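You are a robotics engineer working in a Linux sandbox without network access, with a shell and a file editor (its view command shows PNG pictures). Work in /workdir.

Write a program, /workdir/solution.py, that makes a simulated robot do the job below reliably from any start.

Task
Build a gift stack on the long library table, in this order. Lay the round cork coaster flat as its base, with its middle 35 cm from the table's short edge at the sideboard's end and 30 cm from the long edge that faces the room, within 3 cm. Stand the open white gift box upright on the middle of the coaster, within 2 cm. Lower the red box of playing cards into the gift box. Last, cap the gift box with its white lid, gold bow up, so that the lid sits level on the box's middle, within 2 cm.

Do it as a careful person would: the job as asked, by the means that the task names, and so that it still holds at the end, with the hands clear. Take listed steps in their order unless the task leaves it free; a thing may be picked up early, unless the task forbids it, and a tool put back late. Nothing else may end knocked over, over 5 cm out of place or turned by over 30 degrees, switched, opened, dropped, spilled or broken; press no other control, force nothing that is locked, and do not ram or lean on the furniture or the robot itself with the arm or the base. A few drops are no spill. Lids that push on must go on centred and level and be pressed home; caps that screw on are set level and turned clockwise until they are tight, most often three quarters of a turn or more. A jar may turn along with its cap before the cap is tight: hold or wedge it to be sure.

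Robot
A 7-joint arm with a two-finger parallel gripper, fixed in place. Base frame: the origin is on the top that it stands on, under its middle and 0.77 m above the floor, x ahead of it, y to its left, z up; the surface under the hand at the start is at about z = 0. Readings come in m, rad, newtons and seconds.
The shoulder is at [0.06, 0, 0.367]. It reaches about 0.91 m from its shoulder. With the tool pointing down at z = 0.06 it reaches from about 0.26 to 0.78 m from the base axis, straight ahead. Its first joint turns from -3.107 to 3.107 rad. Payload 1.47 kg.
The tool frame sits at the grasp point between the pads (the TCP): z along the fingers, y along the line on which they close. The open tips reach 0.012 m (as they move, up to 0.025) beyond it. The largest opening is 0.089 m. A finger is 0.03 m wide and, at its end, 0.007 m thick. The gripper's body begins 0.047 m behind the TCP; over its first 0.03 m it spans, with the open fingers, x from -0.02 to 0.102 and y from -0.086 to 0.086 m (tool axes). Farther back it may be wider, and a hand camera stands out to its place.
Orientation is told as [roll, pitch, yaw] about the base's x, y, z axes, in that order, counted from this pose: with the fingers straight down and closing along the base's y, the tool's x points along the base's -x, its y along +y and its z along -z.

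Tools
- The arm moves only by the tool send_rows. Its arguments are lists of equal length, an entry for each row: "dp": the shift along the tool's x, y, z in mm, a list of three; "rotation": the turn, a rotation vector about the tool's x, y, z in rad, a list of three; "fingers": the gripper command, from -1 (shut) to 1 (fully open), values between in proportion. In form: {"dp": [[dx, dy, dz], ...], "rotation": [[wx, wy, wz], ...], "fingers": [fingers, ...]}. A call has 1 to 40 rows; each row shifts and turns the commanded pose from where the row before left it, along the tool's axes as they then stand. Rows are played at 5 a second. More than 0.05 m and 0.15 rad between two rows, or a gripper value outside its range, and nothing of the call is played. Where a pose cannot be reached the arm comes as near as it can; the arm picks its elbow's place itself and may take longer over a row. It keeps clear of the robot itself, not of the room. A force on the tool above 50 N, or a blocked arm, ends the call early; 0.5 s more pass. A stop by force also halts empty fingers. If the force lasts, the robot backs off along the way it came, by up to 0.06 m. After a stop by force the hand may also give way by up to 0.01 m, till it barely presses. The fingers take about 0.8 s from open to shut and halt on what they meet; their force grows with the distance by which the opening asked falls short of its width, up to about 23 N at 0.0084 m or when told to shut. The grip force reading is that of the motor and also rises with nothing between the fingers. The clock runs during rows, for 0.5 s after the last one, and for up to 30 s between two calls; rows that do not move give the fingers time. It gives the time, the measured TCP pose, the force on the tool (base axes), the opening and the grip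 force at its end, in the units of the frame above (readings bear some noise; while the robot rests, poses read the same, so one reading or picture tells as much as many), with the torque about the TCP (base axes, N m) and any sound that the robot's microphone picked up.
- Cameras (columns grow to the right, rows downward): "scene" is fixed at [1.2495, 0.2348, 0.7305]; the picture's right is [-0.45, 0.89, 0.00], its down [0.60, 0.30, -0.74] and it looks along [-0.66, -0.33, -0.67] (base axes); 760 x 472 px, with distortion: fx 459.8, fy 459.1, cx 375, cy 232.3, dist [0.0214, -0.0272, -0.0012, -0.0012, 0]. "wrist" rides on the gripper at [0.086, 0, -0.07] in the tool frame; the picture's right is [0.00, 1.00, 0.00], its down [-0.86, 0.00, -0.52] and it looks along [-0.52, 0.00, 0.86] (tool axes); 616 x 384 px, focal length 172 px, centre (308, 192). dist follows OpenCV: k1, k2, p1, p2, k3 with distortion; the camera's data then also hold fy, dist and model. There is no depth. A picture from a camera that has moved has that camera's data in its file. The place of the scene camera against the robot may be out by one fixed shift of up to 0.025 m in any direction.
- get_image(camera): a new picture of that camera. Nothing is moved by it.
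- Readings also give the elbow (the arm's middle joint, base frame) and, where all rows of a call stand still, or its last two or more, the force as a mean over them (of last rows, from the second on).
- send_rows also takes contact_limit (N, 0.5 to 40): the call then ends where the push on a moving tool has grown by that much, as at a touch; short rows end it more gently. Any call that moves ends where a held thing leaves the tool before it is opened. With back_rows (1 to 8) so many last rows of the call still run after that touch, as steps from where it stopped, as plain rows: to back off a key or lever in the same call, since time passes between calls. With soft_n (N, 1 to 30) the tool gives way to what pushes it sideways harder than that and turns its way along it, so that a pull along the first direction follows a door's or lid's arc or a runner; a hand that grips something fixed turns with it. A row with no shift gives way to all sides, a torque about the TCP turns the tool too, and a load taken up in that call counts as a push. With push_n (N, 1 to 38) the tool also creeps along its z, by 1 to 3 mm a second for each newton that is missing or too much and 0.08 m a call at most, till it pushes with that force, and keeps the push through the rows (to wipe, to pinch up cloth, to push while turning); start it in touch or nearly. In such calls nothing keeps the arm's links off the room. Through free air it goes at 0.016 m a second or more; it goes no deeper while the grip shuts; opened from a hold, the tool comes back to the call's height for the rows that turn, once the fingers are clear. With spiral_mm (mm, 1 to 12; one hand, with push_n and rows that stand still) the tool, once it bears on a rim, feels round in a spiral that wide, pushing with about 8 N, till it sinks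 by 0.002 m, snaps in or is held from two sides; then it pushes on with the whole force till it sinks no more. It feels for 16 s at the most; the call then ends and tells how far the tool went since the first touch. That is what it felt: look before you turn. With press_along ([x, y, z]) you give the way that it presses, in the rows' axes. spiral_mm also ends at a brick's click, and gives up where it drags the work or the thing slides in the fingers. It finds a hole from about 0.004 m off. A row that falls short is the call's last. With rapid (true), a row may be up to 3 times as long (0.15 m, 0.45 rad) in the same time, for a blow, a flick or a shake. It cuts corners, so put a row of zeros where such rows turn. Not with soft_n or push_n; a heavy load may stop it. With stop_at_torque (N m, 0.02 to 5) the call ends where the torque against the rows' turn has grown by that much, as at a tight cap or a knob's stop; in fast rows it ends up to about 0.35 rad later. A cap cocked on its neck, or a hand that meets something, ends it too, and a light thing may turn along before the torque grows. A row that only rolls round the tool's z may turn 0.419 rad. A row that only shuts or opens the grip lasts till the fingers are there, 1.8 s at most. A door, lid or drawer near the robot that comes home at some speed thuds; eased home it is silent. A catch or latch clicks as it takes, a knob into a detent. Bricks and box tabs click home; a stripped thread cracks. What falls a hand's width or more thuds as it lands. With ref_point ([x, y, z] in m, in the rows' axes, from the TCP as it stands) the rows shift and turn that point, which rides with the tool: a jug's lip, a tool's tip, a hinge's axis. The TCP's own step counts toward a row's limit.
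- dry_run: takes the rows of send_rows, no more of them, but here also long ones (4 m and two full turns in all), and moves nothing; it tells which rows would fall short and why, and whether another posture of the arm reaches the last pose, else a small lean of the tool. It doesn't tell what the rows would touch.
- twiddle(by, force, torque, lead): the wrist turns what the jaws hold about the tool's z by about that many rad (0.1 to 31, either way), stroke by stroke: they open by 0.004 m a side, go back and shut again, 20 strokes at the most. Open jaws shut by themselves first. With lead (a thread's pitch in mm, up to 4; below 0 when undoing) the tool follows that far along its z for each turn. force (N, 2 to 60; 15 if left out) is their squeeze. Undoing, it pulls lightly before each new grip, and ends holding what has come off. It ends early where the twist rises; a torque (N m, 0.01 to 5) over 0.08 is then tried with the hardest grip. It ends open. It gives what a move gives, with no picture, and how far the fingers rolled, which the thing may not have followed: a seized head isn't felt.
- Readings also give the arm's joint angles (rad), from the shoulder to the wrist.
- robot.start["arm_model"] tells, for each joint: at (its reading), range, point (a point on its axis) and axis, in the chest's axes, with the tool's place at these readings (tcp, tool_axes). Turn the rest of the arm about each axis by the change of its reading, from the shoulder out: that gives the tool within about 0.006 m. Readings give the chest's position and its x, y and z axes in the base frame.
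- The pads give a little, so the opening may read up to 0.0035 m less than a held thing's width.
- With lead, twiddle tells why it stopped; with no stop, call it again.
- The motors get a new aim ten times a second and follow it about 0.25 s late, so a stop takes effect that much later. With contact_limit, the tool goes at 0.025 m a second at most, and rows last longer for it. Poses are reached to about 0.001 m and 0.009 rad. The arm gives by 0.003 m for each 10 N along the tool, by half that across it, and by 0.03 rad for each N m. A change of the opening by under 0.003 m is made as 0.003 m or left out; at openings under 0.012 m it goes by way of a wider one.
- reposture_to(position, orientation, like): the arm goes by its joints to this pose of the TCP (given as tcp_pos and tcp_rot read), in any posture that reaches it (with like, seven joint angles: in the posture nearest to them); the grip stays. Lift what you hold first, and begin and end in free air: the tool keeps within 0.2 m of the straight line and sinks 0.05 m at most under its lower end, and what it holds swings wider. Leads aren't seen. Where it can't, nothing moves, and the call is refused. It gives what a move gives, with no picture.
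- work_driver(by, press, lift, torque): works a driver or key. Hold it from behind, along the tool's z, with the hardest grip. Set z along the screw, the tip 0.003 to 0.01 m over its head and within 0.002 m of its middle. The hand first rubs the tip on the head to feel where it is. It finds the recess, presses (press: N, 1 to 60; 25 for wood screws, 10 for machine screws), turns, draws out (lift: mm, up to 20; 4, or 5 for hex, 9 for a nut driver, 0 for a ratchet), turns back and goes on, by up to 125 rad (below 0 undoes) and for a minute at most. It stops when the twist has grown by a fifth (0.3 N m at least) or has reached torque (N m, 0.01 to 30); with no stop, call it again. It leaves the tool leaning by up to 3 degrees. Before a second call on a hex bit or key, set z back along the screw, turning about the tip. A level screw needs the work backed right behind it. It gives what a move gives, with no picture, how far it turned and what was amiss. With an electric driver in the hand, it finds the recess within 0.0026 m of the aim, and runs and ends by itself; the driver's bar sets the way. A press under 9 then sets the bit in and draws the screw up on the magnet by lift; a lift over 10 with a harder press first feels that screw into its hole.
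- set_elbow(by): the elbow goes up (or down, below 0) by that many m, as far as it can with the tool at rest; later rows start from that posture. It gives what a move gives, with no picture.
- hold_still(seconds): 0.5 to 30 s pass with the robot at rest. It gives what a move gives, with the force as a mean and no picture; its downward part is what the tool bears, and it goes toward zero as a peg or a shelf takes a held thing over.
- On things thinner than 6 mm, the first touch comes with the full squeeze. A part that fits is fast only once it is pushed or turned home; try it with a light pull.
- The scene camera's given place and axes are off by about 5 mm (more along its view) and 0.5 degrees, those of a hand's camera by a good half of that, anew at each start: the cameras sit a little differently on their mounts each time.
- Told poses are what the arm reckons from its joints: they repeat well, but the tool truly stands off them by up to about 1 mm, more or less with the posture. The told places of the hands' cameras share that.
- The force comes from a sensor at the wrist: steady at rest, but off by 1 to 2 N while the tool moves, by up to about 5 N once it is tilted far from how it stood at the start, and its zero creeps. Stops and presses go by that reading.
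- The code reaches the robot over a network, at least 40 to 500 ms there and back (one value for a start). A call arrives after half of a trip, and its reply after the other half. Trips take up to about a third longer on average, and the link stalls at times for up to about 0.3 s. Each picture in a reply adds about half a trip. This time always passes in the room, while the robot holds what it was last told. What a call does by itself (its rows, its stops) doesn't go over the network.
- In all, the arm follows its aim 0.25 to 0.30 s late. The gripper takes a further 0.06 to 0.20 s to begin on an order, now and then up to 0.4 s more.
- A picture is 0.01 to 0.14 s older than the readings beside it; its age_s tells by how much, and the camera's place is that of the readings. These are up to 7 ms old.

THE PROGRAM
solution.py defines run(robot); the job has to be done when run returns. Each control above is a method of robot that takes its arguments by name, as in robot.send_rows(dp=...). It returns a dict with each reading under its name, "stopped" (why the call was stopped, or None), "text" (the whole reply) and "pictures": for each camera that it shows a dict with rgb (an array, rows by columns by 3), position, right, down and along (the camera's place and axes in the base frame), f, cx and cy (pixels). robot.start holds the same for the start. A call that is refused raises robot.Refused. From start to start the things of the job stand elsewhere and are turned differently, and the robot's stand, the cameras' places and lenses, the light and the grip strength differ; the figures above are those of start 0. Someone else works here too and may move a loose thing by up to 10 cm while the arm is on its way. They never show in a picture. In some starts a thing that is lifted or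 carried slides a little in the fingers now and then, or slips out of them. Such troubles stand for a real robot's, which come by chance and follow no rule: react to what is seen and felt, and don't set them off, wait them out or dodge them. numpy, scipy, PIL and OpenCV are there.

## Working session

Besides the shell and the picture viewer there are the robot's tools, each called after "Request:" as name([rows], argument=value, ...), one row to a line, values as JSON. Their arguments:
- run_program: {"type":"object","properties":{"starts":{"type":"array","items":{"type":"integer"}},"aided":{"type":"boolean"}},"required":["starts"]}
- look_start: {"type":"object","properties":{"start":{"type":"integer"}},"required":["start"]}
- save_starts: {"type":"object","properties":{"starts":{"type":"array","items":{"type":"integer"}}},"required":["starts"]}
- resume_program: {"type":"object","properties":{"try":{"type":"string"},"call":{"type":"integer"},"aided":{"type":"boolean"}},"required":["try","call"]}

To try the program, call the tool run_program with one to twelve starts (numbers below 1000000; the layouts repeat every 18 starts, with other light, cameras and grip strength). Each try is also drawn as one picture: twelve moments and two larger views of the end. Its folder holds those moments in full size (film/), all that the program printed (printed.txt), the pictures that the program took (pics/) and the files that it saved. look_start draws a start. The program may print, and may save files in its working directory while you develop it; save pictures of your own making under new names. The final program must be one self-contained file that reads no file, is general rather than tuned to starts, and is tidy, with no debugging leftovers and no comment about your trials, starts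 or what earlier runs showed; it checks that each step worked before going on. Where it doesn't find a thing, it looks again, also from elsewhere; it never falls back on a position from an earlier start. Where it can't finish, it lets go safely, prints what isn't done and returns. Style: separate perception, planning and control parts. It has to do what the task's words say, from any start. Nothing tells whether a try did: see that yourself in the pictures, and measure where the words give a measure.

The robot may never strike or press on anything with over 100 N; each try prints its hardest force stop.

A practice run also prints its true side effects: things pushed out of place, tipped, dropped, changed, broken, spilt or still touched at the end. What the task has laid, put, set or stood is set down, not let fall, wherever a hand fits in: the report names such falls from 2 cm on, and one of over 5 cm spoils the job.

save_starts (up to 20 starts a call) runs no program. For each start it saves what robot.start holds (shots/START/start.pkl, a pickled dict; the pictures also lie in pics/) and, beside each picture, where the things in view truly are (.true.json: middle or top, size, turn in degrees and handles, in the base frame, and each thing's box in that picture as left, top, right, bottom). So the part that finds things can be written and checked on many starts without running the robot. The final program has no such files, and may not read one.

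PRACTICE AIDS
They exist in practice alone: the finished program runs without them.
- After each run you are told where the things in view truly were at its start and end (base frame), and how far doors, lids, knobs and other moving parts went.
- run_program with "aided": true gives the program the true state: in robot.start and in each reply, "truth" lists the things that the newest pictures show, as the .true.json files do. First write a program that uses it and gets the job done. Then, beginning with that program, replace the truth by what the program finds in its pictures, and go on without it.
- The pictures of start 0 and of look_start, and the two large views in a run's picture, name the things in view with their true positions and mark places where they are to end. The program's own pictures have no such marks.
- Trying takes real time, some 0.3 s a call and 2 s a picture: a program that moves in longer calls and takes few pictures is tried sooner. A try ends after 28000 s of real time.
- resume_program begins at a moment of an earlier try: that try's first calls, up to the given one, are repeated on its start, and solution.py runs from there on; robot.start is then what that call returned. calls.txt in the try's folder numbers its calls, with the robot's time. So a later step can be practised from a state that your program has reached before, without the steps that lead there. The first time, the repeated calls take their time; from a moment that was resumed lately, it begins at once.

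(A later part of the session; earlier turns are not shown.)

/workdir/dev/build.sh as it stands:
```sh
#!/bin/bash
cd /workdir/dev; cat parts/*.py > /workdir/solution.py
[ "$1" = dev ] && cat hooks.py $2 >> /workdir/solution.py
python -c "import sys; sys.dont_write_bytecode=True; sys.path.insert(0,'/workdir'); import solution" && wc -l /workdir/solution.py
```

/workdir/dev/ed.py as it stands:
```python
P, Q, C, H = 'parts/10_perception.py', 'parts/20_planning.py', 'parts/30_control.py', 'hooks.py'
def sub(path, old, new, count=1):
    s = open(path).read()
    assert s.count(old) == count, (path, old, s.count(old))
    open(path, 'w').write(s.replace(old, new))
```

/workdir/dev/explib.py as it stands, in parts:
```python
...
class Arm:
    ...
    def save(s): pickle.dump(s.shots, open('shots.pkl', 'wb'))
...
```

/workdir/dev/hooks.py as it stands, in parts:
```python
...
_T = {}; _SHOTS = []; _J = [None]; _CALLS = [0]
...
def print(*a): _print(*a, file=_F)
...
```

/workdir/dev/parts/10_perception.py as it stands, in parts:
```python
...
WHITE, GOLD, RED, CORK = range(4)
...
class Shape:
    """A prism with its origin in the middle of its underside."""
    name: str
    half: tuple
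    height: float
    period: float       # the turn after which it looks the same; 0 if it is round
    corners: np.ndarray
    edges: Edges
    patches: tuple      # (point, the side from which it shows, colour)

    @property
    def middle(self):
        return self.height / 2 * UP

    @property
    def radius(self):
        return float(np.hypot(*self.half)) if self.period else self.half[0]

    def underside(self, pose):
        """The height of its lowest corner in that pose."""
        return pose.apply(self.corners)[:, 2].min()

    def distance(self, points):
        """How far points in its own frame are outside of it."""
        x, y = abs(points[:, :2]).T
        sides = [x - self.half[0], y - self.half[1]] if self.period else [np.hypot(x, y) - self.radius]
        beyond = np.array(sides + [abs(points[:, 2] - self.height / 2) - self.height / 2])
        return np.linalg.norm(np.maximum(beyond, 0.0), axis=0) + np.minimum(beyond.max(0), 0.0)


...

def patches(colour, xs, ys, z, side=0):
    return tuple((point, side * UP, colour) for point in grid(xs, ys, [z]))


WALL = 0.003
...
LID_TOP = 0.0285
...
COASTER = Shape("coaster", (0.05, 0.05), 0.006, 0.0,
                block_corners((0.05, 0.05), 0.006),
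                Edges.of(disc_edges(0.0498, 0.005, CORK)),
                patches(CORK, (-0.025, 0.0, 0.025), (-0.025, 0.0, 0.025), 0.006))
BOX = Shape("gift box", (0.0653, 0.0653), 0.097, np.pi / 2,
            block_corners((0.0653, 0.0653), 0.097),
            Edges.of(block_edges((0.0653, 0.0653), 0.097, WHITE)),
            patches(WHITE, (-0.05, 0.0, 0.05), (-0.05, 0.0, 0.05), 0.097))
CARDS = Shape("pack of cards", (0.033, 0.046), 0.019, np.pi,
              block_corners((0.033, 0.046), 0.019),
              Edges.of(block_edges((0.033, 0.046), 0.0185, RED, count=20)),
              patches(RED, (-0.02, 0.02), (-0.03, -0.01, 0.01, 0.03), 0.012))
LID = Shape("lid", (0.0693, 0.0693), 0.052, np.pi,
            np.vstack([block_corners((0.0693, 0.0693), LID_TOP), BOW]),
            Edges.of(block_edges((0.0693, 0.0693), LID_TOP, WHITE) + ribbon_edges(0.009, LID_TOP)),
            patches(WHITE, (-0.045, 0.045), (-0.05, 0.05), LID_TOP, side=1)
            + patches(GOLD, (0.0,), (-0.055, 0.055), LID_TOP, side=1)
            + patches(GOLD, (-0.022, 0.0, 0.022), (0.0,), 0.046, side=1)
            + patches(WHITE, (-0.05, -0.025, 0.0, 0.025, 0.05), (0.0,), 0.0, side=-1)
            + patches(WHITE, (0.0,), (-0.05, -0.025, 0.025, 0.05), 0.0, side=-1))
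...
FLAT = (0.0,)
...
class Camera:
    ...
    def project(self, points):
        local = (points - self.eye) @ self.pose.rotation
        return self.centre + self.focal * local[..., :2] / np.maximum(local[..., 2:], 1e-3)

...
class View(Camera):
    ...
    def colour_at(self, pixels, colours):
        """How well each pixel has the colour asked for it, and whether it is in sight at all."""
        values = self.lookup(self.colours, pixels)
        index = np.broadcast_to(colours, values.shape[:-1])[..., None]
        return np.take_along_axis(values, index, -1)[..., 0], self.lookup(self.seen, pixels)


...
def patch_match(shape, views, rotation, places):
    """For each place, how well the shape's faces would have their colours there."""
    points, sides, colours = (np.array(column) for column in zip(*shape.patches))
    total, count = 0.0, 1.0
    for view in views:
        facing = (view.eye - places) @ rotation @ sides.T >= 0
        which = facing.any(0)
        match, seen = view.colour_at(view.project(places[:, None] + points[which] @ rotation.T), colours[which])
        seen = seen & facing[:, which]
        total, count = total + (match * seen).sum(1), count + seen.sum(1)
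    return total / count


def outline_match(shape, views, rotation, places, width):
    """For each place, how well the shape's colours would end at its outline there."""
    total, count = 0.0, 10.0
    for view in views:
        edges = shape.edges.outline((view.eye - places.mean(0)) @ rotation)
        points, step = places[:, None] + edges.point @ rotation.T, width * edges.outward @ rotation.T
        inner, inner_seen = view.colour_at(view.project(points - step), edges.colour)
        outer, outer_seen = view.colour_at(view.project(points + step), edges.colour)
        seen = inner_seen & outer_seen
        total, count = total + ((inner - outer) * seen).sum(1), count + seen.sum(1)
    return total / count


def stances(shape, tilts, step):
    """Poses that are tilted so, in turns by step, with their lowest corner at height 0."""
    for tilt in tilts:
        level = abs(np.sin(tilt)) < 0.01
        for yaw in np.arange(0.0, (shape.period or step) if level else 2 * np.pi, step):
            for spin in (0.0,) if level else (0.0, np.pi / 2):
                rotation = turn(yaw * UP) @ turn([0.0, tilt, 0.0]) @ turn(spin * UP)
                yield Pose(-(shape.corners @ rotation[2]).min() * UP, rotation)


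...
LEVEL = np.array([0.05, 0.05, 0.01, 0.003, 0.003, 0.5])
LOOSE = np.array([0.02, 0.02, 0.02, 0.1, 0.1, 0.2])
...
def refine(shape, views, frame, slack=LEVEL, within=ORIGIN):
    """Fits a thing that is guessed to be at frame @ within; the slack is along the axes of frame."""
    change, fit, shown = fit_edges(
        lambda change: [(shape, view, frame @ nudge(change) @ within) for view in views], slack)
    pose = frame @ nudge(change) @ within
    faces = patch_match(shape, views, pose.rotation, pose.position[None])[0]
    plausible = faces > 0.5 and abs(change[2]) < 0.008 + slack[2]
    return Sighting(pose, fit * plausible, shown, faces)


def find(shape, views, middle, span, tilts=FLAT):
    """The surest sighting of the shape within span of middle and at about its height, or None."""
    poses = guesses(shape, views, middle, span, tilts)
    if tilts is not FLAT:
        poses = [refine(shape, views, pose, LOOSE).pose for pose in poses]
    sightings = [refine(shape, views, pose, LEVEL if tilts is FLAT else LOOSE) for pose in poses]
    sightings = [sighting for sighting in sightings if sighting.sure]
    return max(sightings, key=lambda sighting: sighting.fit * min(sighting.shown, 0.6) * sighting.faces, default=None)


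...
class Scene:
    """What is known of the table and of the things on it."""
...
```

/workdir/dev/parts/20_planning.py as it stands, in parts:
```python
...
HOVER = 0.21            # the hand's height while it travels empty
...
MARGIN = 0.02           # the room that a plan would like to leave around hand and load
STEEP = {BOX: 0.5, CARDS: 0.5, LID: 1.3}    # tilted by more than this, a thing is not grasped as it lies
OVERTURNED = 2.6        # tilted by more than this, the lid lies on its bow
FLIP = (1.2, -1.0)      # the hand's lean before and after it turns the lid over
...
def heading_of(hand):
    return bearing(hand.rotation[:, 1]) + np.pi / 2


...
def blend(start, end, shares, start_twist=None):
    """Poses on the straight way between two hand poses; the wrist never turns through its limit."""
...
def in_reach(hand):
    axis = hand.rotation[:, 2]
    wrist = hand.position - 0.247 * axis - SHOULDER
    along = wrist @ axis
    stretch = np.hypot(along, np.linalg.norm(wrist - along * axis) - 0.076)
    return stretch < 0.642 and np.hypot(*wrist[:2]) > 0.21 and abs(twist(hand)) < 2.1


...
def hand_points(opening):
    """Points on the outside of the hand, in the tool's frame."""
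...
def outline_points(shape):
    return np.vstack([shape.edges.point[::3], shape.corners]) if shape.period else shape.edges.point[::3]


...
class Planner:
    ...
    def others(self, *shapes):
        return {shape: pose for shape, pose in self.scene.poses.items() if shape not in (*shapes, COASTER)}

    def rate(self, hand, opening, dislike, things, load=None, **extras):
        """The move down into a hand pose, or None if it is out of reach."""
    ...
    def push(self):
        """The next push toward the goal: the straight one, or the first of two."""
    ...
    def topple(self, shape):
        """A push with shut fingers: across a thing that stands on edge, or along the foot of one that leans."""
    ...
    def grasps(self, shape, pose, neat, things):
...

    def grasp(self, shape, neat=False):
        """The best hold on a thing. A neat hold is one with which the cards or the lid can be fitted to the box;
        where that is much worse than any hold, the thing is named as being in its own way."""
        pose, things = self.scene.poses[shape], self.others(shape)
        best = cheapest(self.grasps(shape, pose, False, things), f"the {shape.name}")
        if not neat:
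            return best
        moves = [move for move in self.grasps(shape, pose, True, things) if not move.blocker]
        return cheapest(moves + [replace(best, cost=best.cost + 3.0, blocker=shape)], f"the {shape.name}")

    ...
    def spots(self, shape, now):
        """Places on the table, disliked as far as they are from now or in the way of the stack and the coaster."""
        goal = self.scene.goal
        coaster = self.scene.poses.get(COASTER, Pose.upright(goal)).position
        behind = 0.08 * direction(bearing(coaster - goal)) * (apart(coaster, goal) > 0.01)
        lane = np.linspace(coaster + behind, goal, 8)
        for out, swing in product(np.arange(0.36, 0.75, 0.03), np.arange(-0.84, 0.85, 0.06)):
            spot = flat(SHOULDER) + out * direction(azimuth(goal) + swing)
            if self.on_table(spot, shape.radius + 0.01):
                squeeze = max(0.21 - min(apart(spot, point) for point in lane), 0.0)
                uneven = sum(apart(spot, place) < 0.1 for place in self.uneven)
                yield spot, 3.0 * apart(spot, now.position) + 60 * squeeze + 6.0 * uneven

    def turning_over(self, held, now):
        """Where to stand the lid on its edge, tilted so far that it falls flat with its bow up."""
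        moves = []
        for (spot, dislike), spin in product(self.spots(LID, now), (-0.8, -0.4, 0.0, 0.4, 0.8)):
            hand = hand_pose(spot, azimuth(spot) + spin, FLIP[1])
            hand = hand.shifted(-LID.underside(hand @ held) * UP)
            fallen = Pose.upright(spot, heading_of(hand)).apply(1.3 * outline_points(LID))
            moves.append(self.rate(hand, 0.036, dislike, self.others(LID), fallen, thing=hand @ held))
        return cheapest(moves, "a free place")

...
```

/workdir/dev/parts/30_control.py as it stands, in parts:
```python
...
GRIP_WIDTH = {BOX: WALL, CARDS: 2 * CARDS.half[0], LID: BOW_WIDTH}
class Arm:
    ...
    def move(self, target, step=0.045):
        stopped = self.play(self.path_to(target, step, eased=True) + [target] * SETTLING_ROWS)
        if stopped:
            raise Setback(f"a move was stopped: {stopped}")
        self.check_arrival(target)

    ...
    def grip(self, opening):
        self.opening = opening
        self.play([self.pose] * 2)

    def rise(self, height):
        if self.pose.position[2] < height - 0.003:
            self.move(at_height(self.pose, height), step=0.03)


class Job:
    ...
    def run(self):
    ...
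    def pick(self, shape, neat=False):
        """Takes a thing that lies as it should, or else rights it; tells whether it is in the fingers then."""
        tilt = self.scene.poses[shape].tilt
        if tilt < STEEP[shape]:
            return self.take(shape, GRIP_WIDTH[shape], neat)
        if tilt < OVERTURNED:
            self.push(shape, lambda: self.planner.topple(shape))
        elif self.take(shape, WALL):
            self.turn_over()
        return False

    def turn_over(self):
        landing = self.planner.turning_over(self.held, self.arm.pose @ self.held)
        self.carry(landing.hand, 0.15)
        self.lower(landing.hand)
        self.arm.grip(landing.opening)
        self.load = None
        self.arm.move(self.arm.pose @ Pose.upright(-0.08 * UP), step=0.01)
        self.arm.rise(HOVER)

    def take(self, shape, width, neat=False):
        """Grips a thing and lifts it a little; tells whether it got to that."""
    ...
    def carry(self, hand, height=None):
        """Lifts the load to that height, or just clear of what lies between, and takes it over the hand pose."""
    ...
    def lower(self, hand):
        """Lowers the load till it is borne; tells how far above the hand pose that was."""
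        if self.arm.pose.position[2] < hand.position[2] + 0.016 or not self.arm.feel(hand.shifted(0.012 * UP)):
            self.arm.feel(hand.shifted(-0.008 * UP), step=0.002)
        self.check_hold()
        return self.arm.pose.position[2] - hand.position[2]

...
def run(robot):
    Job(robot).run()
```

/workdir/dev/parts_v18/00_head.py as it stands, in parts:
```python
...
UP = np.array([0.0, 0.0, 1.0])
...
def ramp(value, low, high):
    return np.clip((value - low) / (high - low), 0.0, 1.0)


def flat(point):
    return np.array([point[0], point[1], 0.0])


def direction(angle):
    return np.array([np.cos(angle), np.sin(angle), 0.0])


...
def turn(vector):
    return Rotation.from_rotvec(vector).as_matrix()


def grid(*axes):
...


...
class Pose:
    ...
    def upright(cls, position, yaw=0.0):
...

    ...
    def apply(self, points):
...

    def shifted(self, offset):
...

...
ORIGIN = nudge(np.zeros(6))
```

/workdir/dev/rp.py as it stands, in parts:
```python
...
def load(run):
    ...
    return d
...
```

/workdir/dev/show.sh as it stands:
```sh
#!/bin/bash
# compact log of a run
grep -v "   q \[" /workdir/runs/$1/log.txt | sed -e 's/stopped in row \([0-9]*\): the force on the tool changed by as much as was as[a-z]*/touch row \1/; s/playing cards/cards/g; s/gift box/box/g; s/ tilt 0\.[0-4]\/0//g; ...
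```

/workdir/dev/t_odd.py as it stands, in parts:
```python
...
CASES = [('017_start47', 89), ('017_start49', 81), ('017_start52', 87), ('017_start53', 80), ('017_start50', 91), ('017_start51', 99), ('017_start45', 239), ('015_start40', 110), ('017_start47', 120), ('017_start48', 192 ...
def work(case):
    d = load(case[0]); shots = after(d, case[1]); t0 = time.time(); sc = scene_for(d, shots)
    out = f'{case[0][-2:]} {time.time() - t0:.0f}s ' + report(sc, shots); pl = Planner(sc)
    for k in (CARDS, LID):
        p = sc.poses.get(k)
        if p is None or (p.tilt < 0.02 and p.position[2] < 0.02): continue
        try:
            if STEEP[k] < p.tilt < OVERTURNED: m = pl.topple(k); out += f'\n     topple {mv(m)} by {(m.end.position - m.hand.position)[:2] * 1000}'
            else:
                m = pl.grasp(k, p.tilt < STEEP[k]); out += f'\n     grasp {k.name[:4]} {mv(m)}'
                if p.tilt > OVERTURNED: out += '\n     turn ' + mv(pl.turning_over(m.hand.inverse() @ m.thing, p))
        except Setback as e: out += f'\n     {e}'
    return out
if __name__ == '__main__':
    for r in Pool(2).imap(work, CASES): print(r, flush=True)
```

View /workdir/dev/v1.png

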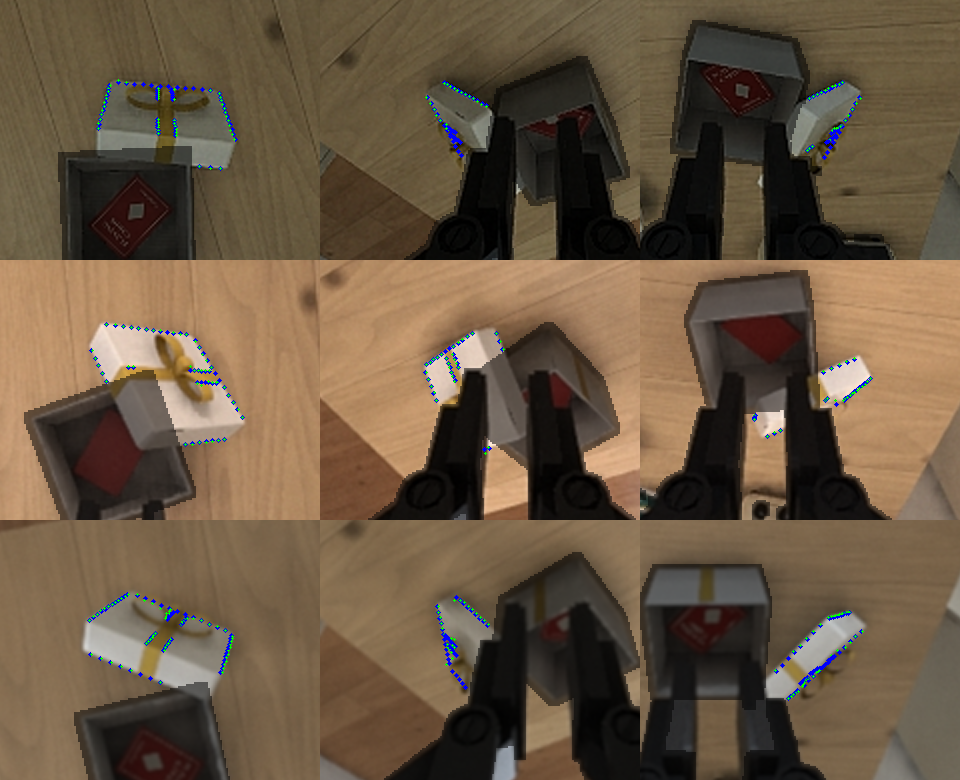

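```bash
cd /workdir/dev; python - <<'E'
from ed import *
sub(P, """def patches(colour, xs, ys, z, side=0):
    return tuple((point, side * UP, colour) for point in grid(xs, ys, [z]))
""", """def patches(colour, xs, ys, z, normal=0 * UP):
    return tuple((point, normal, colour) for point in grid(xs, ys, [z]))


def wall_patches(colour, half, z):
    normals = [direction(side * np.pi / 2) for side in range(4)]
    return tuple((half * normal + aside * np.cross(UP, normal) + z * UP, normal, colour)
                 for normal in normals for aside in (-0.6 * half, 0.6 * half))
""")
s = open(P).read().replace('side=1)', 'UP)').replace('side=-1)', '-UP)'); open(P, 'w').write(s)
sub(P, """            + patches(WHITE, (0.0,), (-0.05, -0.025, 0.025, 0.05), 0.0, -UP))""",
"""            + patches(WHITE, (0.0,), (-0.05, -0.025, 0.025, 0.05), 0.0, -UP)
            + wall_patches(WHITE, 0.0693, LID_TOP / 2))""")
sub(P, "# (point, the side from which it shows, colour)", "# (point, the normal of its face or zero if it shows from all sides, colour)")
sub(P, """    points, sides, colours = (np.array(column) for column in zip(*shape.patches))
    total, count = 0.0, 1.0
    for view in views:
        facing = (view.eye - places) @ rotation @ sides.T >= 0
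        which = facing.any(0)
        match, seen = view.colour_at(view.project(places[:, None] + points[which] @ rotation.T), colours[which])
        seen = seen & facing[:, which]
        total, count = total + (match * seen).sum(1), count + seen.sum(1)
""", """    points, normals, colours = (np.array(column) for column in zip(*shape.patches))
    total, count = 0.0, 1.0
    for view in views:
        sight = (view.eye - places) @ rotation
        facing = ramp(sight @ normals.T / np.linalg.norm(sight, axis=1, keepdims=True), 0.2, 0.6)
        facing[:, ~normals.any(1)] = 1.0
        which = facing.any(0)
        match, seen = view.colour_at(view.project(places[:, None] + points[which] @ rotation.T), colours[which])
        weight = seen * facing[:, which]
        total, count = total + (match * weight).sum(1), count + weight.sum(1)
""")
sub(P, "for spin in (0.0,) if level else (0.0, np.pi / 2):", "for spin in (0.0,) if level else np.arange(4) * np.pi / 4:")
sub(P, """        poses = [refine(shape, views, pose, LOOSE).pose for pose in poses]
""", """        for _ in range(2):
            poses = [refine(shape, views, pose, LOOSE).pose for pose in poses]
""")
sub('t_odd.py', "Pool(2).imap(work, CASES)", "Pool(2).imap(work, CASES[4:])")
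E
time python t_odd.py | cut -c1-150 | sed -e 's/gift [^|]*| //'
```

```text
50 17s lid [0.4 2.2 0. ] 0/0 | pack [1.6 1.5 0.5] 90/90 inside False
     topple cost 5.58 at [ 479.3 -306.    76.4] twist 0.10 lean 0.00 open 0 blocker None by [45.5 77.6]
51 17s lid [0.  0.9 0. ] 0/0 | pack [ 0.7 -0.4 -8.6] 73/73 inside False
     topple cost 2.03 at [315.5 361.6  33. ] twist -0.33 lean 0.30 open 0 blocker None by [ 116.5 -162.6]
45 53s lid [0.5 2.8 1.2] 48/49 | pack - inside True
     grasp lid cost 2.39 at [ 524.4 -295.6   92.4] twist 0.42 lean 0.18 open 46 blocker None
40 50s lid [ 0.2 -0.6  1. ] 48/48 | pack - inside True
     grasp lid cost 3.17 at [ 663.5 -271.6   92.6] twist -0.18 lean 0.01 open 62 blocker None
47 51s lid [-0.8 -0.2  2.4] 179/180 | pack [-0.6 -0.9  1. ] 0/0 inside False
     grasp pack cost 0.62 at [ 567.4 -147.8  130.5] twist -0.76 lean 0.00 open 89 blocker None
     grasp lid cost 3.99 at [ 800.4 -282.8   61.3] twist 0.10 lean 1.21 open 36 blocker pack of cards
     turn cost 1.46 at [419.6  16.8  72.9] twist 0.00 lean -1.00 open 36 blocker None
48 50s lid [-0.3  0.4  2.4] 161/160 | pack - inside True
     grasp lid cost 6.35 at [ 648.2 -334.6   82.2] twist 0.72 lean 1.09 open 36 blocker None
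     turn cost 0.91 at [ 399.4 -119.9   72.9] twist 0.00 lean -1.00 open 36 blocker None
53 53s lid [ 2.1 -1.5 -1. ] 178/180 | pack [ 1.5  0.4 -0.9] 0/0 inside False
     grasp pack cost 0.12 at [ 511.5 -199.6  128.6] twist -0.62 lean -0.00 open 89 blocker None
     grasp lid cost 5.75 at [ 727.3 -319.6   58.2] twist 0.16 lean 1.23 open 36 blocker pack of cards
     turn cost 1.81 at [419.3  22.8  72.9] twist 0.40 lean -1.00 open 36 blocker None
45 51s lid [-17.    8.3 -15.7] 131/49 | pack - inside True
     topple cost 0.32 at [ 690.7 -113.    68.1] twist 1.38 lean 0.00 open 0 blocker None by [ -72.9 -186.3]
47 49s lid [ 0.5 -1.  -0.3] 49/49 | pack - inside True
     grasp lid cost 6.83 at [ 659.4 -234.2   92.3] twist 0.07 lean -0.02 open 70 blocker lid
48 51s lid [ 1.  -1.2  0. ] 44/45 | pack - inside True
     grasp lid cost 5.56 at [ 697.5 -132.5  108.7] twist -0.32 lean -0.13 open 81 blocker lid
50 49s lid [1.9 1.5 0.1] 49/49 | pack [ 1.8  2.  -0.6] 4/180 inside False
     grasp pack cost 26.40 at [ 538.9 -122.6   38.3] twist -0.80 lean 0.23 open 78 blocker pack of cards
     grasp lid cost 2.99 at [ 562.1 -302.9   92. ] twist -1.73 lean -0.41 open 81 blocker None
51 61s lid [ 0.8  1.1 -0.3] 51/50 | pack - inside True
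     grasp lid cost 3.10 at [603.9 204.4  90.6] twist -0.24 lean -0.29 open 81 blocker None
52 64s lid [0.  0.9 0.9] 51/50 | pack - inside True
     grasp lid cost 2.43 at [577.9 168.9  92.4] twist -1.95 lean -0.18 open 62 blocker None
51 70s lid [ 1.7  1.7 -2.1] 50/51 | pack [ 0.3  1.5 -2.4] 2/0 inside False
     grasp pack cost 24.97 at [497.4 271.1  34. ] twist 1.06 lean 0.33 open 78 blocker pack of cards
     the lid is out of reach
52 65s lid [ 2.1 -4.1  0.4] 56/50 | pack - inside True
     grasp lid cost 3.68 at [440.5 145.7  89.4] twist -1.06 lean -0.01 open 56 blocker None
52 63s lid [1.2 0.1 0.7] 49/50 | pack - inside True
     grasp lid cost 1.75 at [336.4 272.2  90.6] twist 1.04 lean -0.10 open 46 blocker None
real	7m2.963s
user	13m2.711s
sys	0m14.565s
```

```bash
cd /workdir/dev; python - <<'E'
from ed import *
sub(P, """    patches: tuple      # (point, the normal of its face or zero if it shows from all sides, colour)
""", """    patches: tuple      # (point, the normal of its face or zero if it shows from all sides, colour)
    lookalikes: tuple = (ORIGIN,)   # the turns that leave its outline as it is, but not its faces
""")
sub(P, """            + wall_patches(WHITE, 0.0693, LID_TOP / 2))""", """            + wall_patches(WHITE, 0.0693, LID_TOP / 2),
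            tuple(flip @ Pose.upright(0 * UP, spin) for spin in (0.0, np.pi / 2)
                  for flip in (ORIGIN, Pose(LID_TOP * UP, turn([np.pi, 0.0, 0.0])))))""")
sub(P, """        for _ in range(2):
            poses = [refine(shape, views, pose, LOOSE).pose for pose in poses]
    sightings = [refine(shape, views, pose, LEVEL if tilts is FLAT else LOOSE) for pose in poses]
    sightings = [sighting for sighting in sightings if sighting.sure]
""", """        for _ in range(2):
            poses = [right_side_out(shape, views, refine(shape, views, pose, LOOSE).pose) for pose in poses]
    sightings = [refine(shape, views, pose, LEVEL if tilts is FLAT else LOOSE) for pose in poses]
    sightings = [sighting for sighting in sightings
                 if sighting.sure and abs(shape.underside(sighting.pose) - middle[2]) < 0.04]
""")
sub(P, """def find(shape, views, middle, span, tilts=FLAT):
""", """def right_side_out(shape, views, pose):
    \"\"\"Of the poses with this outline, the one whose faces match the pictures best.\"\"\"
    return max((pose @ lookalike for lookalike in shape.lookalikes), key=lambda pose: face_match(shape, views, pose))


def find(shape, views, middle, span, tilts=FLAT):
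""")
sub(P, """    faces = patch_match(shape, views, pose.rotation, pose.position[None])[0]
""", """    faces = face_match(shape, views, pose)
""")
sub(P, """def outline_match(shape""", """def face_match(shape, views, pose):
    return patch_match(shape, views, pose.rotation, pose.position[None])[0]


def outline_match(shape""")
sub(Q, """STEEP = {BOX: 0.5, CARDS: 0.5, LID: 1.3}    # tilted by more than this, a thing is not grasped as it lies
""", """STEEP = 0.5             # tilted by more than this, a thing leans or stands on edge
""")
sub(Q, """    def grasp(self, shape, neat=False):
""", """    def lies_handy(self, shape):
        \"\"\"Whether a thing can be taken as it lies: about flat, or the lid with its bow in reach.\"\"\"
        pose = self.scene.poses[shape]
        return pose.tilt < STEEP or shape is LID and any(
            not move.blocker for move in self.grasps(shape, pose, False, self.others(shape)))

    def grasp(self, shape, neat=False):
""")
sub(C, """        tilt = self.scene.poses[shape].tilt
        if tilt < STEEP[shape]:
            return self.take(shape, GRIP_WIDTH[shape], neat)
        if tilt < OVERTURNED:
            self.push(shape, lambda: self.planner.topple(shape))
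        elif self.take(shape, WALL):
            self.turn_over()
        return False
""", """        if shape is LID and self.scene.poses[shape].tilt > OVERTURNED:
            if self.take(shape, WALL):
                self.turn_over()
        elif self.planner.lies_handy(shape):
            return self.take(shape, GRIP_WIDTH[shape], neat)
        else:
            self.push(shape, lambda: self.planner.topple(shape))
        return False
""")
sub('t_odd.py', "if STEEP[k] < p.tilt < OVERTURNED", "if p.tilt < OVERTURNED and not pl.lies_handy(k)")
sub('t_odd.py', "p.tilt < STEEP[k])", "p.tilt < OVERTURNED)")
sub('t_odd.py', "CASES[4:]", "[CASES[i] for i in map(int, sys.argv[1:])] or CASES")
E
time python t_odd.py 8 9 11 14 17 18| cut -c1-150 | sed -e 's/gift [^|]*| //'
```

```text
47 64s lid [-0.8 -0.2  2.4] 179/180 | pack [-0.6 -0.9  1. ] 0/0 inside False
     grasp pack cost 0.62 at [ 567.4 -147.8  130.5] twist -0.76 lean 0.00 open 89 blocker None
     grasp lid cost 3.99 at [ 800.4 -282.8   61.3] twist 0.10 lean 1.21 open 36 blocker pack of cards
     turn cost 1.46 at [419.6  16.8  72.9] twist 0.00 lean -1.00 open 36 blocker None
48 67s lid [-0.3  0.4  2.4] 161/160 | pack - inside True
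     grasp lid cost 6.35 at [ 648.2 -334.6   82.2] twist 0.72 lean 1.09 open 36 blocker None
     turn cost 0.91 at [ 399.4 -119.9   72.9] twist 0.00 lean -1.00 open 36 blocker None
45 60s lid - | pack - inside True
50 63s lid [1.9 1.5 0.1] 49/49 | pack - inside True
     grasp lid cost 2.99 at [ 562.1 -302.9   92. ] twist -1.73 lean -0.41 open 81 blocker None
51 82s lid [ 1.5  1.7 -1.7] 50/51 | pack - inside True
     topple cost 1.54 at [676.8 249.9  66.7] twist -1.75 lean -0.30 open 0 blocker None by [-41.2 195.7]
52 74s lid [ 2.1 -4.1  0.4] 56/50 | pack - inside True
     grasp lid cost 3.68 at [440.5 145.7  89.4] twist -1.06 lean -0.01 open 56 blocker None
real	3m30.197s
user	5m53.340s
sys	0m8.792s
```

```bash
cd /workdir/dev; cat > x_resume.py <<'E'
# practice only: on a resumed try, tell the job that the coaster is under the box
def experiment(job):
    take_in = Scene.take_in
    def first(self, shots, earlier):
        if not earlier and 'gift box' in _T:
            earlier = {COASTER: Pose.upright(flat(_T['gift box']['centre']))}
        take_in(self, shots, earlier)
    Scene.take_in = first
    job.run()
E
./build.sh dev x_resume.py; sed -n '190,194p' ../runs/017_start48/calls.txt | cut -c1-120
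```

```text
1569 /workdir/solution.py
190 383.0 s send_rows
191 385.1 s send_rows
192 385.2 s get_image
193 387.0 s send_rows
194 388.6 s send_rows
```

Request:
resume_program(try="017_start48", call=192, aided=true)

```text
start 48: the program ran to its end; ended at 1026 s after 230 calls; force stops 0; side effects: none; picture: runs/019_start48/film.png
truly, at the start (base frame, m): coaster middle [0.55, 0.14, 0.003], turned 0.0 degrees; left part of the library table top [0.67, -0.15, 0.0], turned 0.0 degrees; gift box middle [0.845, -0.006, 0.049], turned 11.0 degrees; pack of cards middle [0.663, -0.163, 0.01], turned 168.0 degrees; box lid middle [0.811, -0.297, 0.026], turned 174.0 degrees
truly, at the end (base frame, m): gift box middle [0.605, -0.049, 0.055], turned 106.0 degrees; box lid middle [0.605, -0.048, 0.103], turned -164.0 degrees
truly, parts that move: spray bottle trigger turns from 0 (shut) to 20 (open) degrees: -0 at the start, -0 to -0 on the way, -0 at the end; radio tuning knob turns from 0 (shut) to 270 (open) degrees: 0 at the start, 0 to 0 on the way, 0 at the end; radio volume knob turns from 0 (shut) to 270 (open) degrees: 0 at the start, 0 to 0 on the way, 0 at the end
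Setback: a move was stopped: stopped in row 11: the held thing left the tool; the commanded pose is now the me
Setback: the hand met something on its way down.
Setback: the arm fell short of its aim.
Setback: a move was stopped: stopped in row 29: the held thing left the tool; the commanded pose is now the me
Setback: a move was stopped: stopped in row 6: the held thing left the tool; the commanded pose is now the mea
The gift stack is built.
```

```bash
cd /workdir/dev; ./show.sh 019_start48 175 | grep -v "q swung" | sed -e 's/| coaster err.*//; s/the commanded pose is//' | head -60
```

```text
[400s #10] SURVEY box err [0.8 2.2 -0.5] -0.4d | lid err [2.7 3.2 1.8] -89.3d tilt 170.6/160 | coaster at [605. -49. 0.] yaw 0.0 tilt 0.0 | inside True goal [4.1 2.3 0.] shots
[400s #10] plan grasp lid cost 4.66 at [652. -340.7 70.] twist 0.74 lean 1.23 open 36 
[436s #12] follow lid err [4.4 4.8 -4.3] 89.9d tilt 166.5/160 
[436s #12] plan grasp lid cost 3.04 at [653.8 -334.6 70.5] twist 0.72 lean 1.14 open 36 
[437s #14] follow lid err [2.2 3.7 2.6] -89.8d tilt 161.5/160 
[443s #17] follow lid err [1.8 3.3 2.6] -89.7d tilt 160.6/160 
[447s #20] follow lid err [1.4 2.8 2.5] 89.8d tilt 160.5/160 
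[451s #23] hold lid err [0.3 2.1 2.9] -89.9d tilt 160.8/161 in hand [2.9 -69.7 24.2] gap 0.0028
[451s #23] plan turn over cost 1.19 at [400.9 -115.8 72.4] twist 0.00 lean -1.00 open 36 
[458s #25] stop stopped in row 11: the held thing left the tool;  z 0.2361 F [-0.8, 0.2, 0.5] M [-0.02, -0.09, -0.03] gap 0.0
Setback: a move was stopped: stopped in row 11: the held thing left the tool;  now the measured one.
[476s #37] SURVEY box err [0.6 0.8 -0.5] 0.9d | lid err [1.6 -2. 0.3] 89.5d tilt 174.4/180 | coaster at [605. -49. 0.] yaw 0.0 tilt 0.0 | inside True goal [4.1 2.3 0.] shots 1
[476s #37] plan grasp lid cost 8.33 at [464.9 -270.1 62.9] twist -0.71 lean 1.10 open 36 
[514s #39] follow lid err [4.2 -1.6 3.6] 89.7d tilt 179.9/180 
[521s #42] follow lid err [3.8 -1.3 2.6] 89.8d tilt 179.4/180 
[526s #44] stop touch row 11 z 0.0643 F [-1.5, 0.2, 0.8] M [0.12, -0.07, 0.12] gap 0.0361
Setback: the hand met something on its way down.
[547s #55] SURVEY box err [0.8 0.7 -0.5] 1.0d | lid err [1.6 -1.5 1.5] 89.9d tilt 172.8/180 | coaster at [605. -49. 0.] yaw 0.0 tilt 0.0 | inside True goal [4.1 2.3 0.] shots 
[547s #55] plan grasp lid cost 12.56 at [463.8 -271.3 62.3] twist -0.70 lean 1.08 open 36 
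[586s #57] follow lid err [4.1 -1.4 3.4] 89.9d tilt 179.5/180 
[586s #57] plan grasp lid cost 7.37 at [465.6 -266.8 61.8] twist -0.71 lean 1.21 open 36 
[587s #59] follow lid err [4. -1.1 3.5] 89.8d tilt 178.8/180 
[594s #62] follow lid err [3.3 -0.8 2.9] 89.9d tilt 179.6/180 
[598s #64] stop touch row 10 z 0.0641 F [-0.8, 0.9, 1.1] M [0.11, -0.02, 0.04] gap 0.0361
[598s #65] follow lid err [3.1 -0.2 3.1] 89.5d tilt 179.3/180 
[602s #68] hold lid err [2.3 -0.2 2.6] 89.8d tilt 178.9/179 in hand [0.4 -70. 27.4] gap 0.0032
[602s #68] plan turn over cost 0.63 at [400.9 -115.8 71.6] twist 0.00 lean -1.00 open 36 
[621s #72] stop touch row 4 z 0.0824 F [0.1, -0.1, 1.0] M [0.09, -0.01, 0.01] gap 0.0028
[621s #72] lowered lid above 10.8
[645s #85] SURVEY box err [1.4 0.6 -0.5] 1.0d | lid err [1.5 4.4 2.7] 1.9d tilt 159.1/160 | coaster at [605. -49. 0.] yaw 0.0 tilt 0.0 | inside True goal [4.1 2.3 0.] shots 24
[645s #85] plan grasp lid cost 2.69 at [412.3 -81.9 41.3] twist 2.03 lean 0.97 open 36 
[679s #87] follow lid err [9.4 1.8 6.7] 2.0d tilt 159.0/160 
[679s #87] plan grasp lid cost 2.64 at [420.3 -84.3 45.1] twist 2.03 lean 0.97 open 36 
[681s #89] follow lid err [9.8 2. 6.4] 1.3d tilt 160.1/160 
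[688s #92] follow lid err [-0.2 0.1 4.5] -0.7d tilt 160.3/160 
[690s #93] plan grasp lid cost 3.58 at [398.8 -40.4 39.7] twist -1.22 lean 1.07 open 36 
[695s #94] stop z 0.2104 F [-0.9, 0.1, -0.4] M [-0.03, -0.12, -0.05] gap 0.0361 ['out of reach, approached as far as the arm can: row 21 (row 21: joint 5, 7 at its end (1 is a
Setback: the arm fell short of its aim.
[713s #104] SURVEY box err [0.5 0.8 -0.5] 0.9d | lid err [1.2 4.4 3.7] 2.5d tilt 157.3/160 | coaster at [605. -49. 0.] yaw 0.0 tilt 0.0 | inside True goal [4.1 2.3 0.] shots 3
[713s #104] plan grasp lid cost 2.57 at [412.4 -81.3 40.2] twist 2.03 lean 0.94 open 36 
[747s #106] follow lid err [5.2 0.7 9.] 2.5d tilt 157.5/160 
[754s #109] follow lid err [-0.6 0.2 4.2] -0.6d tilt 159.5/160 
[756s #110] plan grasp lid cost 5.29 at [410.4 -90.7 38.4] twist 2.06 lean 1.06 open 36 
[758s #112] follow lid err [-0.6 0.2 4.2] -0.6d tilt 159.5/160 UNSEEN
[765s #115] follow lid err [-0.7 0. 4.1] -0.6d tilt 159.7/160 
[769s #118] follow lid err [0. -0.4 3.9] -0.5d tilt 159.6/160 
[773s #121] hold lid err [-0.9 0.4 2.9] -0.1d tilt 158.8/160 in hand [3.4 -69.4 25.9] gap 0.0028
[773s #121] plan turn over cost 0.22 at [400.9 -115.8 72.9] twist 0.00 lean -1.00 open 36 
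[794s #125] stop touch row 11 z 0.0709 F [0.2, -0.6, 0.4] M [0.09, 0.04, 0.02] gap 0.0028
[794s #125] lowered lid above -2.0
[818s #138] SURVEY box err [1. 0.6 -0.5] 0.8d | lid err [0.5 1.2 -2.5] -0.6d tilt 178.0/180 | coaster at [605. -49. 0.] yaw 0.0 tilt 0.0 | inside True goal [4.1 2.3 0.] shots 
[818s #138] plan grasp lid cost 3.71 at [369.8 -88.4 56.9] twist -1.79 lean 1.17 open 36 
[859s #141] follow lid err [2.6 -1.9 4.2] -0.6d tilt 178.7/180 
[865s #144] follow lid err [2.3 -1.5 3.6] -0.4d tilt 179.5/180 
[869s #147] follow lid err [2.4 -1.9 3.] -0.6d tilt 179.4/180 
[873s #150] hold lid err [2. -2. 2.7] 0.2d tilt 179.2/180 in hand [2.2 -70.9 28.] gap 0.0028
[873s #150] plan turn over cost 0.12 at [400.9 -115.8 73.3] twist 0.00 lean -1.00 open 36 
[883s #152] stop stopped in row 29: the held thing left the tool;  z 0.2231 F [-0.1, -0.4, -0.1] M [0.11, 0.01, 0.01] gap 0.0
Setback: a move was stopped: stopped in row 29: the held thing left the tool;  now the measured one.
[903s #164] SURVEY box err [0.7 0.8 -0.5] 0.9d | lid err [-6.1 3.4 -0.] -0.3d | coaster at [605. -49. 0.] yaw 0.0 tilt 0.0 | inside True goal [4.1 2.3 0.] shots 46
```

```bash
cd /workdir/dev; python - <<'E'
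from ed import *
sub(Q, """        \"\"\"Where to stand the lid on its edge, tilted so far that it falls flat with its bow up.\"\"\"
""", """        \"\"\"Where to prop the lid on its edge, so that it sinks flat, bow up, as the hand draws out from under it.\"\"\"
""")
sub(Q, """            fallen = Pose.upright(spot, heading_of(hand)).apply(1.3 * outline_points(LID))
            moves.append(self.rate(hand, 0.036, dislike, self.others(LID), fallen, thing=hand @ held))
""", """            last = hand.shifted(0.11 * direction(heading_of(hand)) - 0.025 * UP)
            if in_reach(last):
                fallen = Pose.upright(spot, heading_of(hand)).apply(1.3 * outline_points(LID))
                sweep = np.vstack([fallen, last.apply(hand_points(0.036))])
                moves.append(self.rate(hand, 0.036, dislike, self.others(LID), sweep, end=last))
""")
sub(Q, "for out, swing in product(np.arange(0.36, 0.75, 0.03)", "for out, swing in product(np.arange(0.3, 0.75, 0.03)")
sub(C, """        self.arm.move(self.arm.pose @ Pose.upright(-0.08 * UP), step=0.01)
""", """        self.arm.move(landing.end, step=0.01)
""")
E
cat > x_flip.py <<'E'
exec(open('/dev/null').read())
def experiment(job):
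    take_in = Scene.take_in
    def first(self, shots, earlier):
        if not earlier and 'gift box' in _T:
            earlier = {COASTER: Pose.upright(flat(_T['gift box']['centre']))}
        take_in(self, shots, earlier)
    Scene.take_in = first
    def snap(tag):
        r = job.arm.robot.get_image(camera='scene'); cv2.imwrite(f'flip_{_CALLS[0]:03d}_{tag}.png', r['pictures']['scene']['rgb'][..., ::-1])
    def turn_over(self):
        landing = self.planner.turning_over(self.held, self.arm.pose @ self.held)
        self.carry(landing.hand, 0.15); self.lower(landing.hand); snap('down')
        self.arm.grip(landing.opening); self.load = None; snap('open')
        self.arm.move(blend(self.arm.pose, landing.end, [0.5])[0], step=0.01); snap('half')
        self.arm.move(landing.end, step=0.01); snap('out')
        self.arm.rise(HOVER); snap('up')
    Job.turn_over = turn_over
    job.run()
E
sed -i 1d x_flip.py; ./build.sh dev x_flip.py
```

```text
1581 /workdir/solution.py
```

Request:
resume_program(try="017_start48", call=192, aided=true)

```text
start 48: the program ran to its end; ended at 2589 s after 771 calls; force stops 0; side effects: gift box lid was dropped, not set down; picture: runs/020_start48/film.png
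truly, at the start (base frame, m): coaster middle [0.55, 0.14, 0.003], turned 0.0 degrees; left part of the library table top [0.67, -0.15, 0.0], turned 0.0 degrees; gift box middle [0.845, -0.006, 0.049], turned 11.0 degrees; pack of cards middle [0.663, -0.163, 0.01], turned 168.0 degrees; box lid middle [0.811, -0.297, 0.026], turned 174.0 degrees
truly, at the end (base frame, m): gift box middle [0.605, -0.049, 0.055], turned 105.0 degrees; pack of cards middle [0.606, -0.049, 0.02], turned -120.0 degrees; box lid middle [0.481, 0.182, 0.027], turned 148.0 degrees
truly, parts that move: radio tuning knob turns from 0 (shut) to 270 (open) degrees: 0 at the start, 0 to 0 on the way, 0 at the end; radio volume knob turns from 0 (shut) to 270 (open) degrees: 0 at the start, 0 to 0 on the way, 0 at the end; spray bottle trigger turns from 0 (shut) to 20 (open) degrees: -0 at the start, -0 to -0 on the way, -0 at the end
ea
Setback: a move was stopped: stopped in row 5: the held thing left the tool; the commanded pose is now the mea
Setback: a move was stopped: stopped in row 8: the held thing left the tool; the commanded pose is now the mea
Setback: a move was stopped: stopped in row 5: the held thing left the tool; the commanded pose is now the mea
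Setback: a move was stopped: stopped in row 9: the held thing left the tool; the commanded pose is now the mea
Setback: a move was stopped: stopped in row 6: the held thing left the tool; the commanded pose is now the mea
Not done: the lid is not on the gift box.
```

```bash
cd /workdir/dev; ./show.sh 020_start48 175 | grep -E "SURVEY|stop|plan turn|hold|lowered" | sed -e 's/| coaster.*//; s/the commanded pose is//; s/SURVEY box err[^|]*|/S/; s/stopped in //; s/the held thing left the tool;/LEFT/; s/ F \[.*//' | head -44; ls ../runs/020_start48/ | head -20; grep -B3 "held thing left" ../runs/020_start48/log.txt | grep -E "q \[" | tail -8 | cut -c1-130
```

```text
[400s #10] S lid err [2.8 -0.9 -1.1] -89.8d tilt 162.1/160 
[449s #21] hold lid err [-0. 2.1 3.] -89.6d tilt 161.3/161 in hand [3.6 -69.6 22.5] gap 0.0028
[449s #21] plan turn over cost 1.30 at [382.6 69.6 71.6] twist 0.00 lean -1.00 open 36 
[462s #24] stop row 17: LEFT  z 0.1562
[483s #37] S lid err [-3.3 3.1 -1.3] -0.8d tilt 179.1/180 
[532s #48] hold lid err [-1. 0.5 3.1] -0.3d tilt 179.4/180 in hand [2.4 -69.5 25.3] gap 0.0028
[532s #48] plan turn over cost 0.12 at [329.8 131.2 72.1] twist 0.00 lean -1.00 open 36 
[552s #52] stop touch row 11 z 0.0696
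[552s #52] lowered lid above -2.5
[580s #71] S lid err [1.4 3.1 2.] -90.0d tilt 176.2/180 
[629s #82] hold lid err [-1.4 1.1 3.4] 89.9d tilt 179.8/180 in hand [2.8 -69.9 27.2] gap 0.0028
[629s #82] plan turn over cost 0.28 at [364.9 126.2 73.] twist 0.00 lean -1.00 open 36 
[632s #83] stop row 8: LEFT  z 0.2083
Setback: a move was stopped: row 8: LEFT  now the measured one.
[652s #95] S lid err [4.4 1.8 1.4] 89.9d tilt 176.6/180 
[701s #106] hold lid err [-2. 1.2 2.2] 89.3d tilt 179.5/180 in hand [1.8 66.2 24.8] gap 0.0028
[701s #106] plan turn over cost 0.38 at [364.9 126.2 71.8] twist 0.00 lean -1.00 open 36 
[703s #107] stop row 5: LEFT  z 0.1820
Setback: a move was stopped: row 5: LEFT  now the measured one.
[722s #119] S lid err [5.8 0.3 3.8] -1.3d tilt 176.9/180 
[771s #130] hold lid err [-1.2 1.6 2.8] -0.7d tilt 179.4/180 in hand [2.1 -69.7 26.3] gap 0.0028
[771s #130] plan turn over cost 0.31 at [364.9 126.2 72.4] twist 0.00 lean -1.00 open 36 
[790s #134] stop touch row 7 z 0.0762
[790s #134] lowered lid above 3.8
[818s #153] S lid err [0.8 3.4 -2.9] 0.2d tilt 161.5/160 
[866s #164] hold lid err [-2. 1.7 1.6] -0.1d tilt 161.3/161 in hand [1.2 66.1 27.6] gap 0.0028
[866s #164] plan turn over cost 0.30 at [364.9 126.2 72.5] twist 0.00 lean -1.00 open 36 
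[884s #168] stop touch row 10 z 0.0713
[884s #168] lowered lid above -1.2
[912s #187] S lid err [4.6 3.6 0.9] -1.7d tilt 174.5/180 
[965s #198] hold lid err [1.1 2.7 2.8] -0.4d tilt 179.6/179 in hand [3.1 65.7 24.5] gap 0.0028
[965s #198] plan turn over cost 0.32 at [371.9 107.7 72.7] twist 0.00 lean -1.00 open 36 
[983s #202] stop touch row 4 z 0.0821
[983s #202] lowered lid above 9.4
[1013s #221] S lid err [2.1 0.4 -0.2] 0.2d tilt 178.2/180 
[1062s #232] hold lid err [-1.8 1.2 2.5] -0.1d tilt 177.7/177 in hand [-4.1 66. 28.9] gap 0.0032
[1062s #232] plan turn over cost 0.32 at [371.9 107.7 66.8] twist 0.00 lean -1.00 open 36 
[1064s #233] stop row 8: LEFT  z 0.2176
Setback: a move was stopped: row 8: LEFT  now the measured one.
[1084s #245] S lid err [1.9 1.7 3.3] 2.2d tilt 165.5/160 
[1134s #256] hold lid err [0.6 1. 3.1] 0.2d tilt 159.2/160 in hand [4.2 -69.5 26.9] gap 0.0028
[1134s #256] plan turn over cost 0.21 at [364.9 126.2 74.3] twist 0.00 lean -1.00 open 36 
[1153s #260] stop touch row 11 z 0.0717
[1153s #260] lowered lid above -2.6
calls.txt
dev.pkl
film
film.png
flip_053_down.png
flip_055_open.png
flip_057_half.png
flip_059_out.png
flip_061_up.png
flip_135_down.png
flip_137_open.png
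flip_139_half.png
flip_141_out.png
flip_143_up.png
flip_169_down.png
flip_171_open.png
flip_173_half.png
flip_175_out.png
flip_177_up.png
flip_203_down.png
[458s #23]    q [0.29, 0.53, -0.09, 1.79, 0.02, 1.82, -0.02] [383.4  70.2 220.4] twist -0.00 lean -1.00 gap 0.0028
[462s #24]    q [0.28, 0.65, -0.08, 1.8, 0.03, 1.69, -0.04] [384.3  69.9 156.2] twist -0.00 lean -1.00 gap 0.0
[632s #83]    q [-0.12, 0.22, -0.0, 2.51, 1.64, 1.14, -2.69] [485.  142.3 208.3] twist 0.88 lean 1.21 gap 0.0
[703s #107]    q [0.68, 0.14, -0.65, 2.78, 1.95, 1.17, -2.86] [411.6 178.9 182. ] twist 0.65 lean 1.20 gap 0.0
[1064s #233]    q [0.78, -0.16, -0.78, 2.89, 1.96, 0.94, -2.81] [400.7 163.9 217.6] twist 0.57 lean 1.21 gap 0.0
[1233s #291]    q [0.73, 0.37, -0.85, 2.63, 1.64, 1.46, -2.85] [404.3 158.  170.6] twist 0.94 lean 1.20 gap 0.0
[1800s #488]    q [-1.27, -0.84, 2.34, 2.91, 0.73, -0.96, 0.74] [426.9 183.  208.9] twist -0.41 lean 1.20 gap 0.0
[2470s #724]    q [0.8, -0.04, -0.75, 2.91, 2.1, 1.04, -2.9] [394.3 173.8 194.8] twist 0.51 lean 1.21 gap 0.0
```

```bash
cd /workdir/runs/020_start48; python - <<'E'
from PIL import Image
import glob
fs = sorted(glob.glob('flip_*.png'))[:10]
out = Image.new('RGB', (5*260, 2*260))
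for i, f in enumerate(fs): out.paste(Image.open(f).crop((330, 60, 520, 250)).resize((260, 260), Image.BICUBIC), (i%5*260, i//5*260))
out.save('/workdir/dev/v1.png')
E
```

```text
(no output)
```

View /workdir/dev/v1.png

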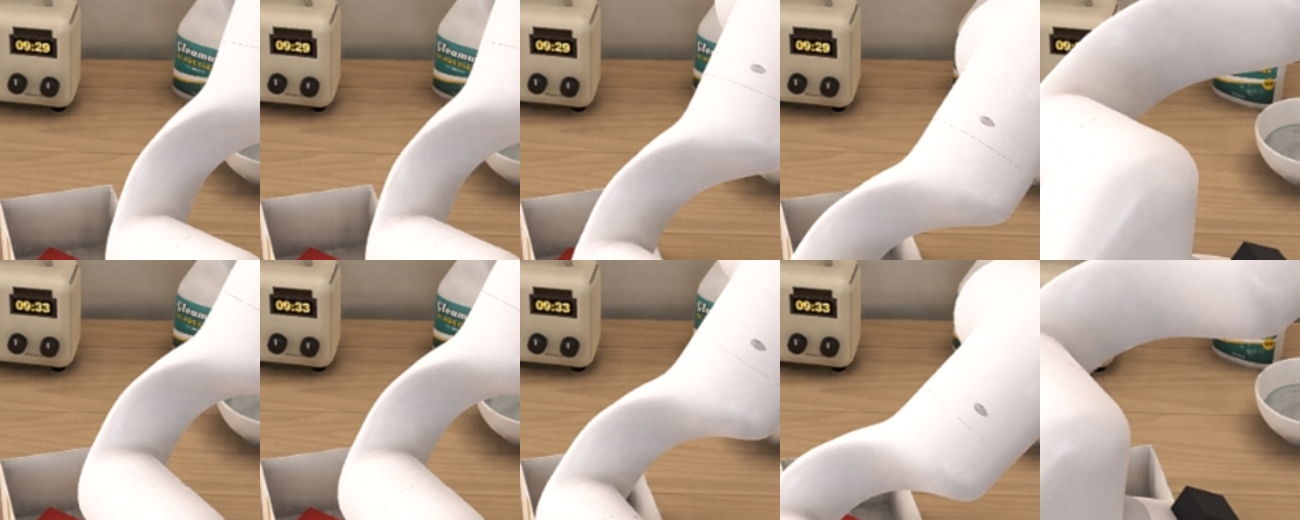

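```bash
cd /workdir/runs/020_start48; python - <<'E'
from PIL import Image
import glob, pickle, sys, numpy as np
sys.path.insert(0, '/workdir/dev'); from vis import project
sc = pickle.load(open('dev.pkl', 'rb'))['scene']; sc = {k: np.array(v) if isinstance(v, list) else v for k, v in sc.items()}
u, v = project(sc, np.array([0.36, 0.13, 0.06]))[0]; print(u, v)
fs = sorted(glob.glob('flip_*.png'))[:10]
out = Image.new('RGB', (5*260, 2*260))
for i, f in enumerate(fs): out.paste(Image.open(f).crop((u-70, v-60, u+70, v+80)).resize((260, 260), Image.BICUBIC), (i%5*260, i//5*260))
out.save('/workdir/dev/v1.png')
E
```

```text
548.6572644827081 358.5208951625172
```

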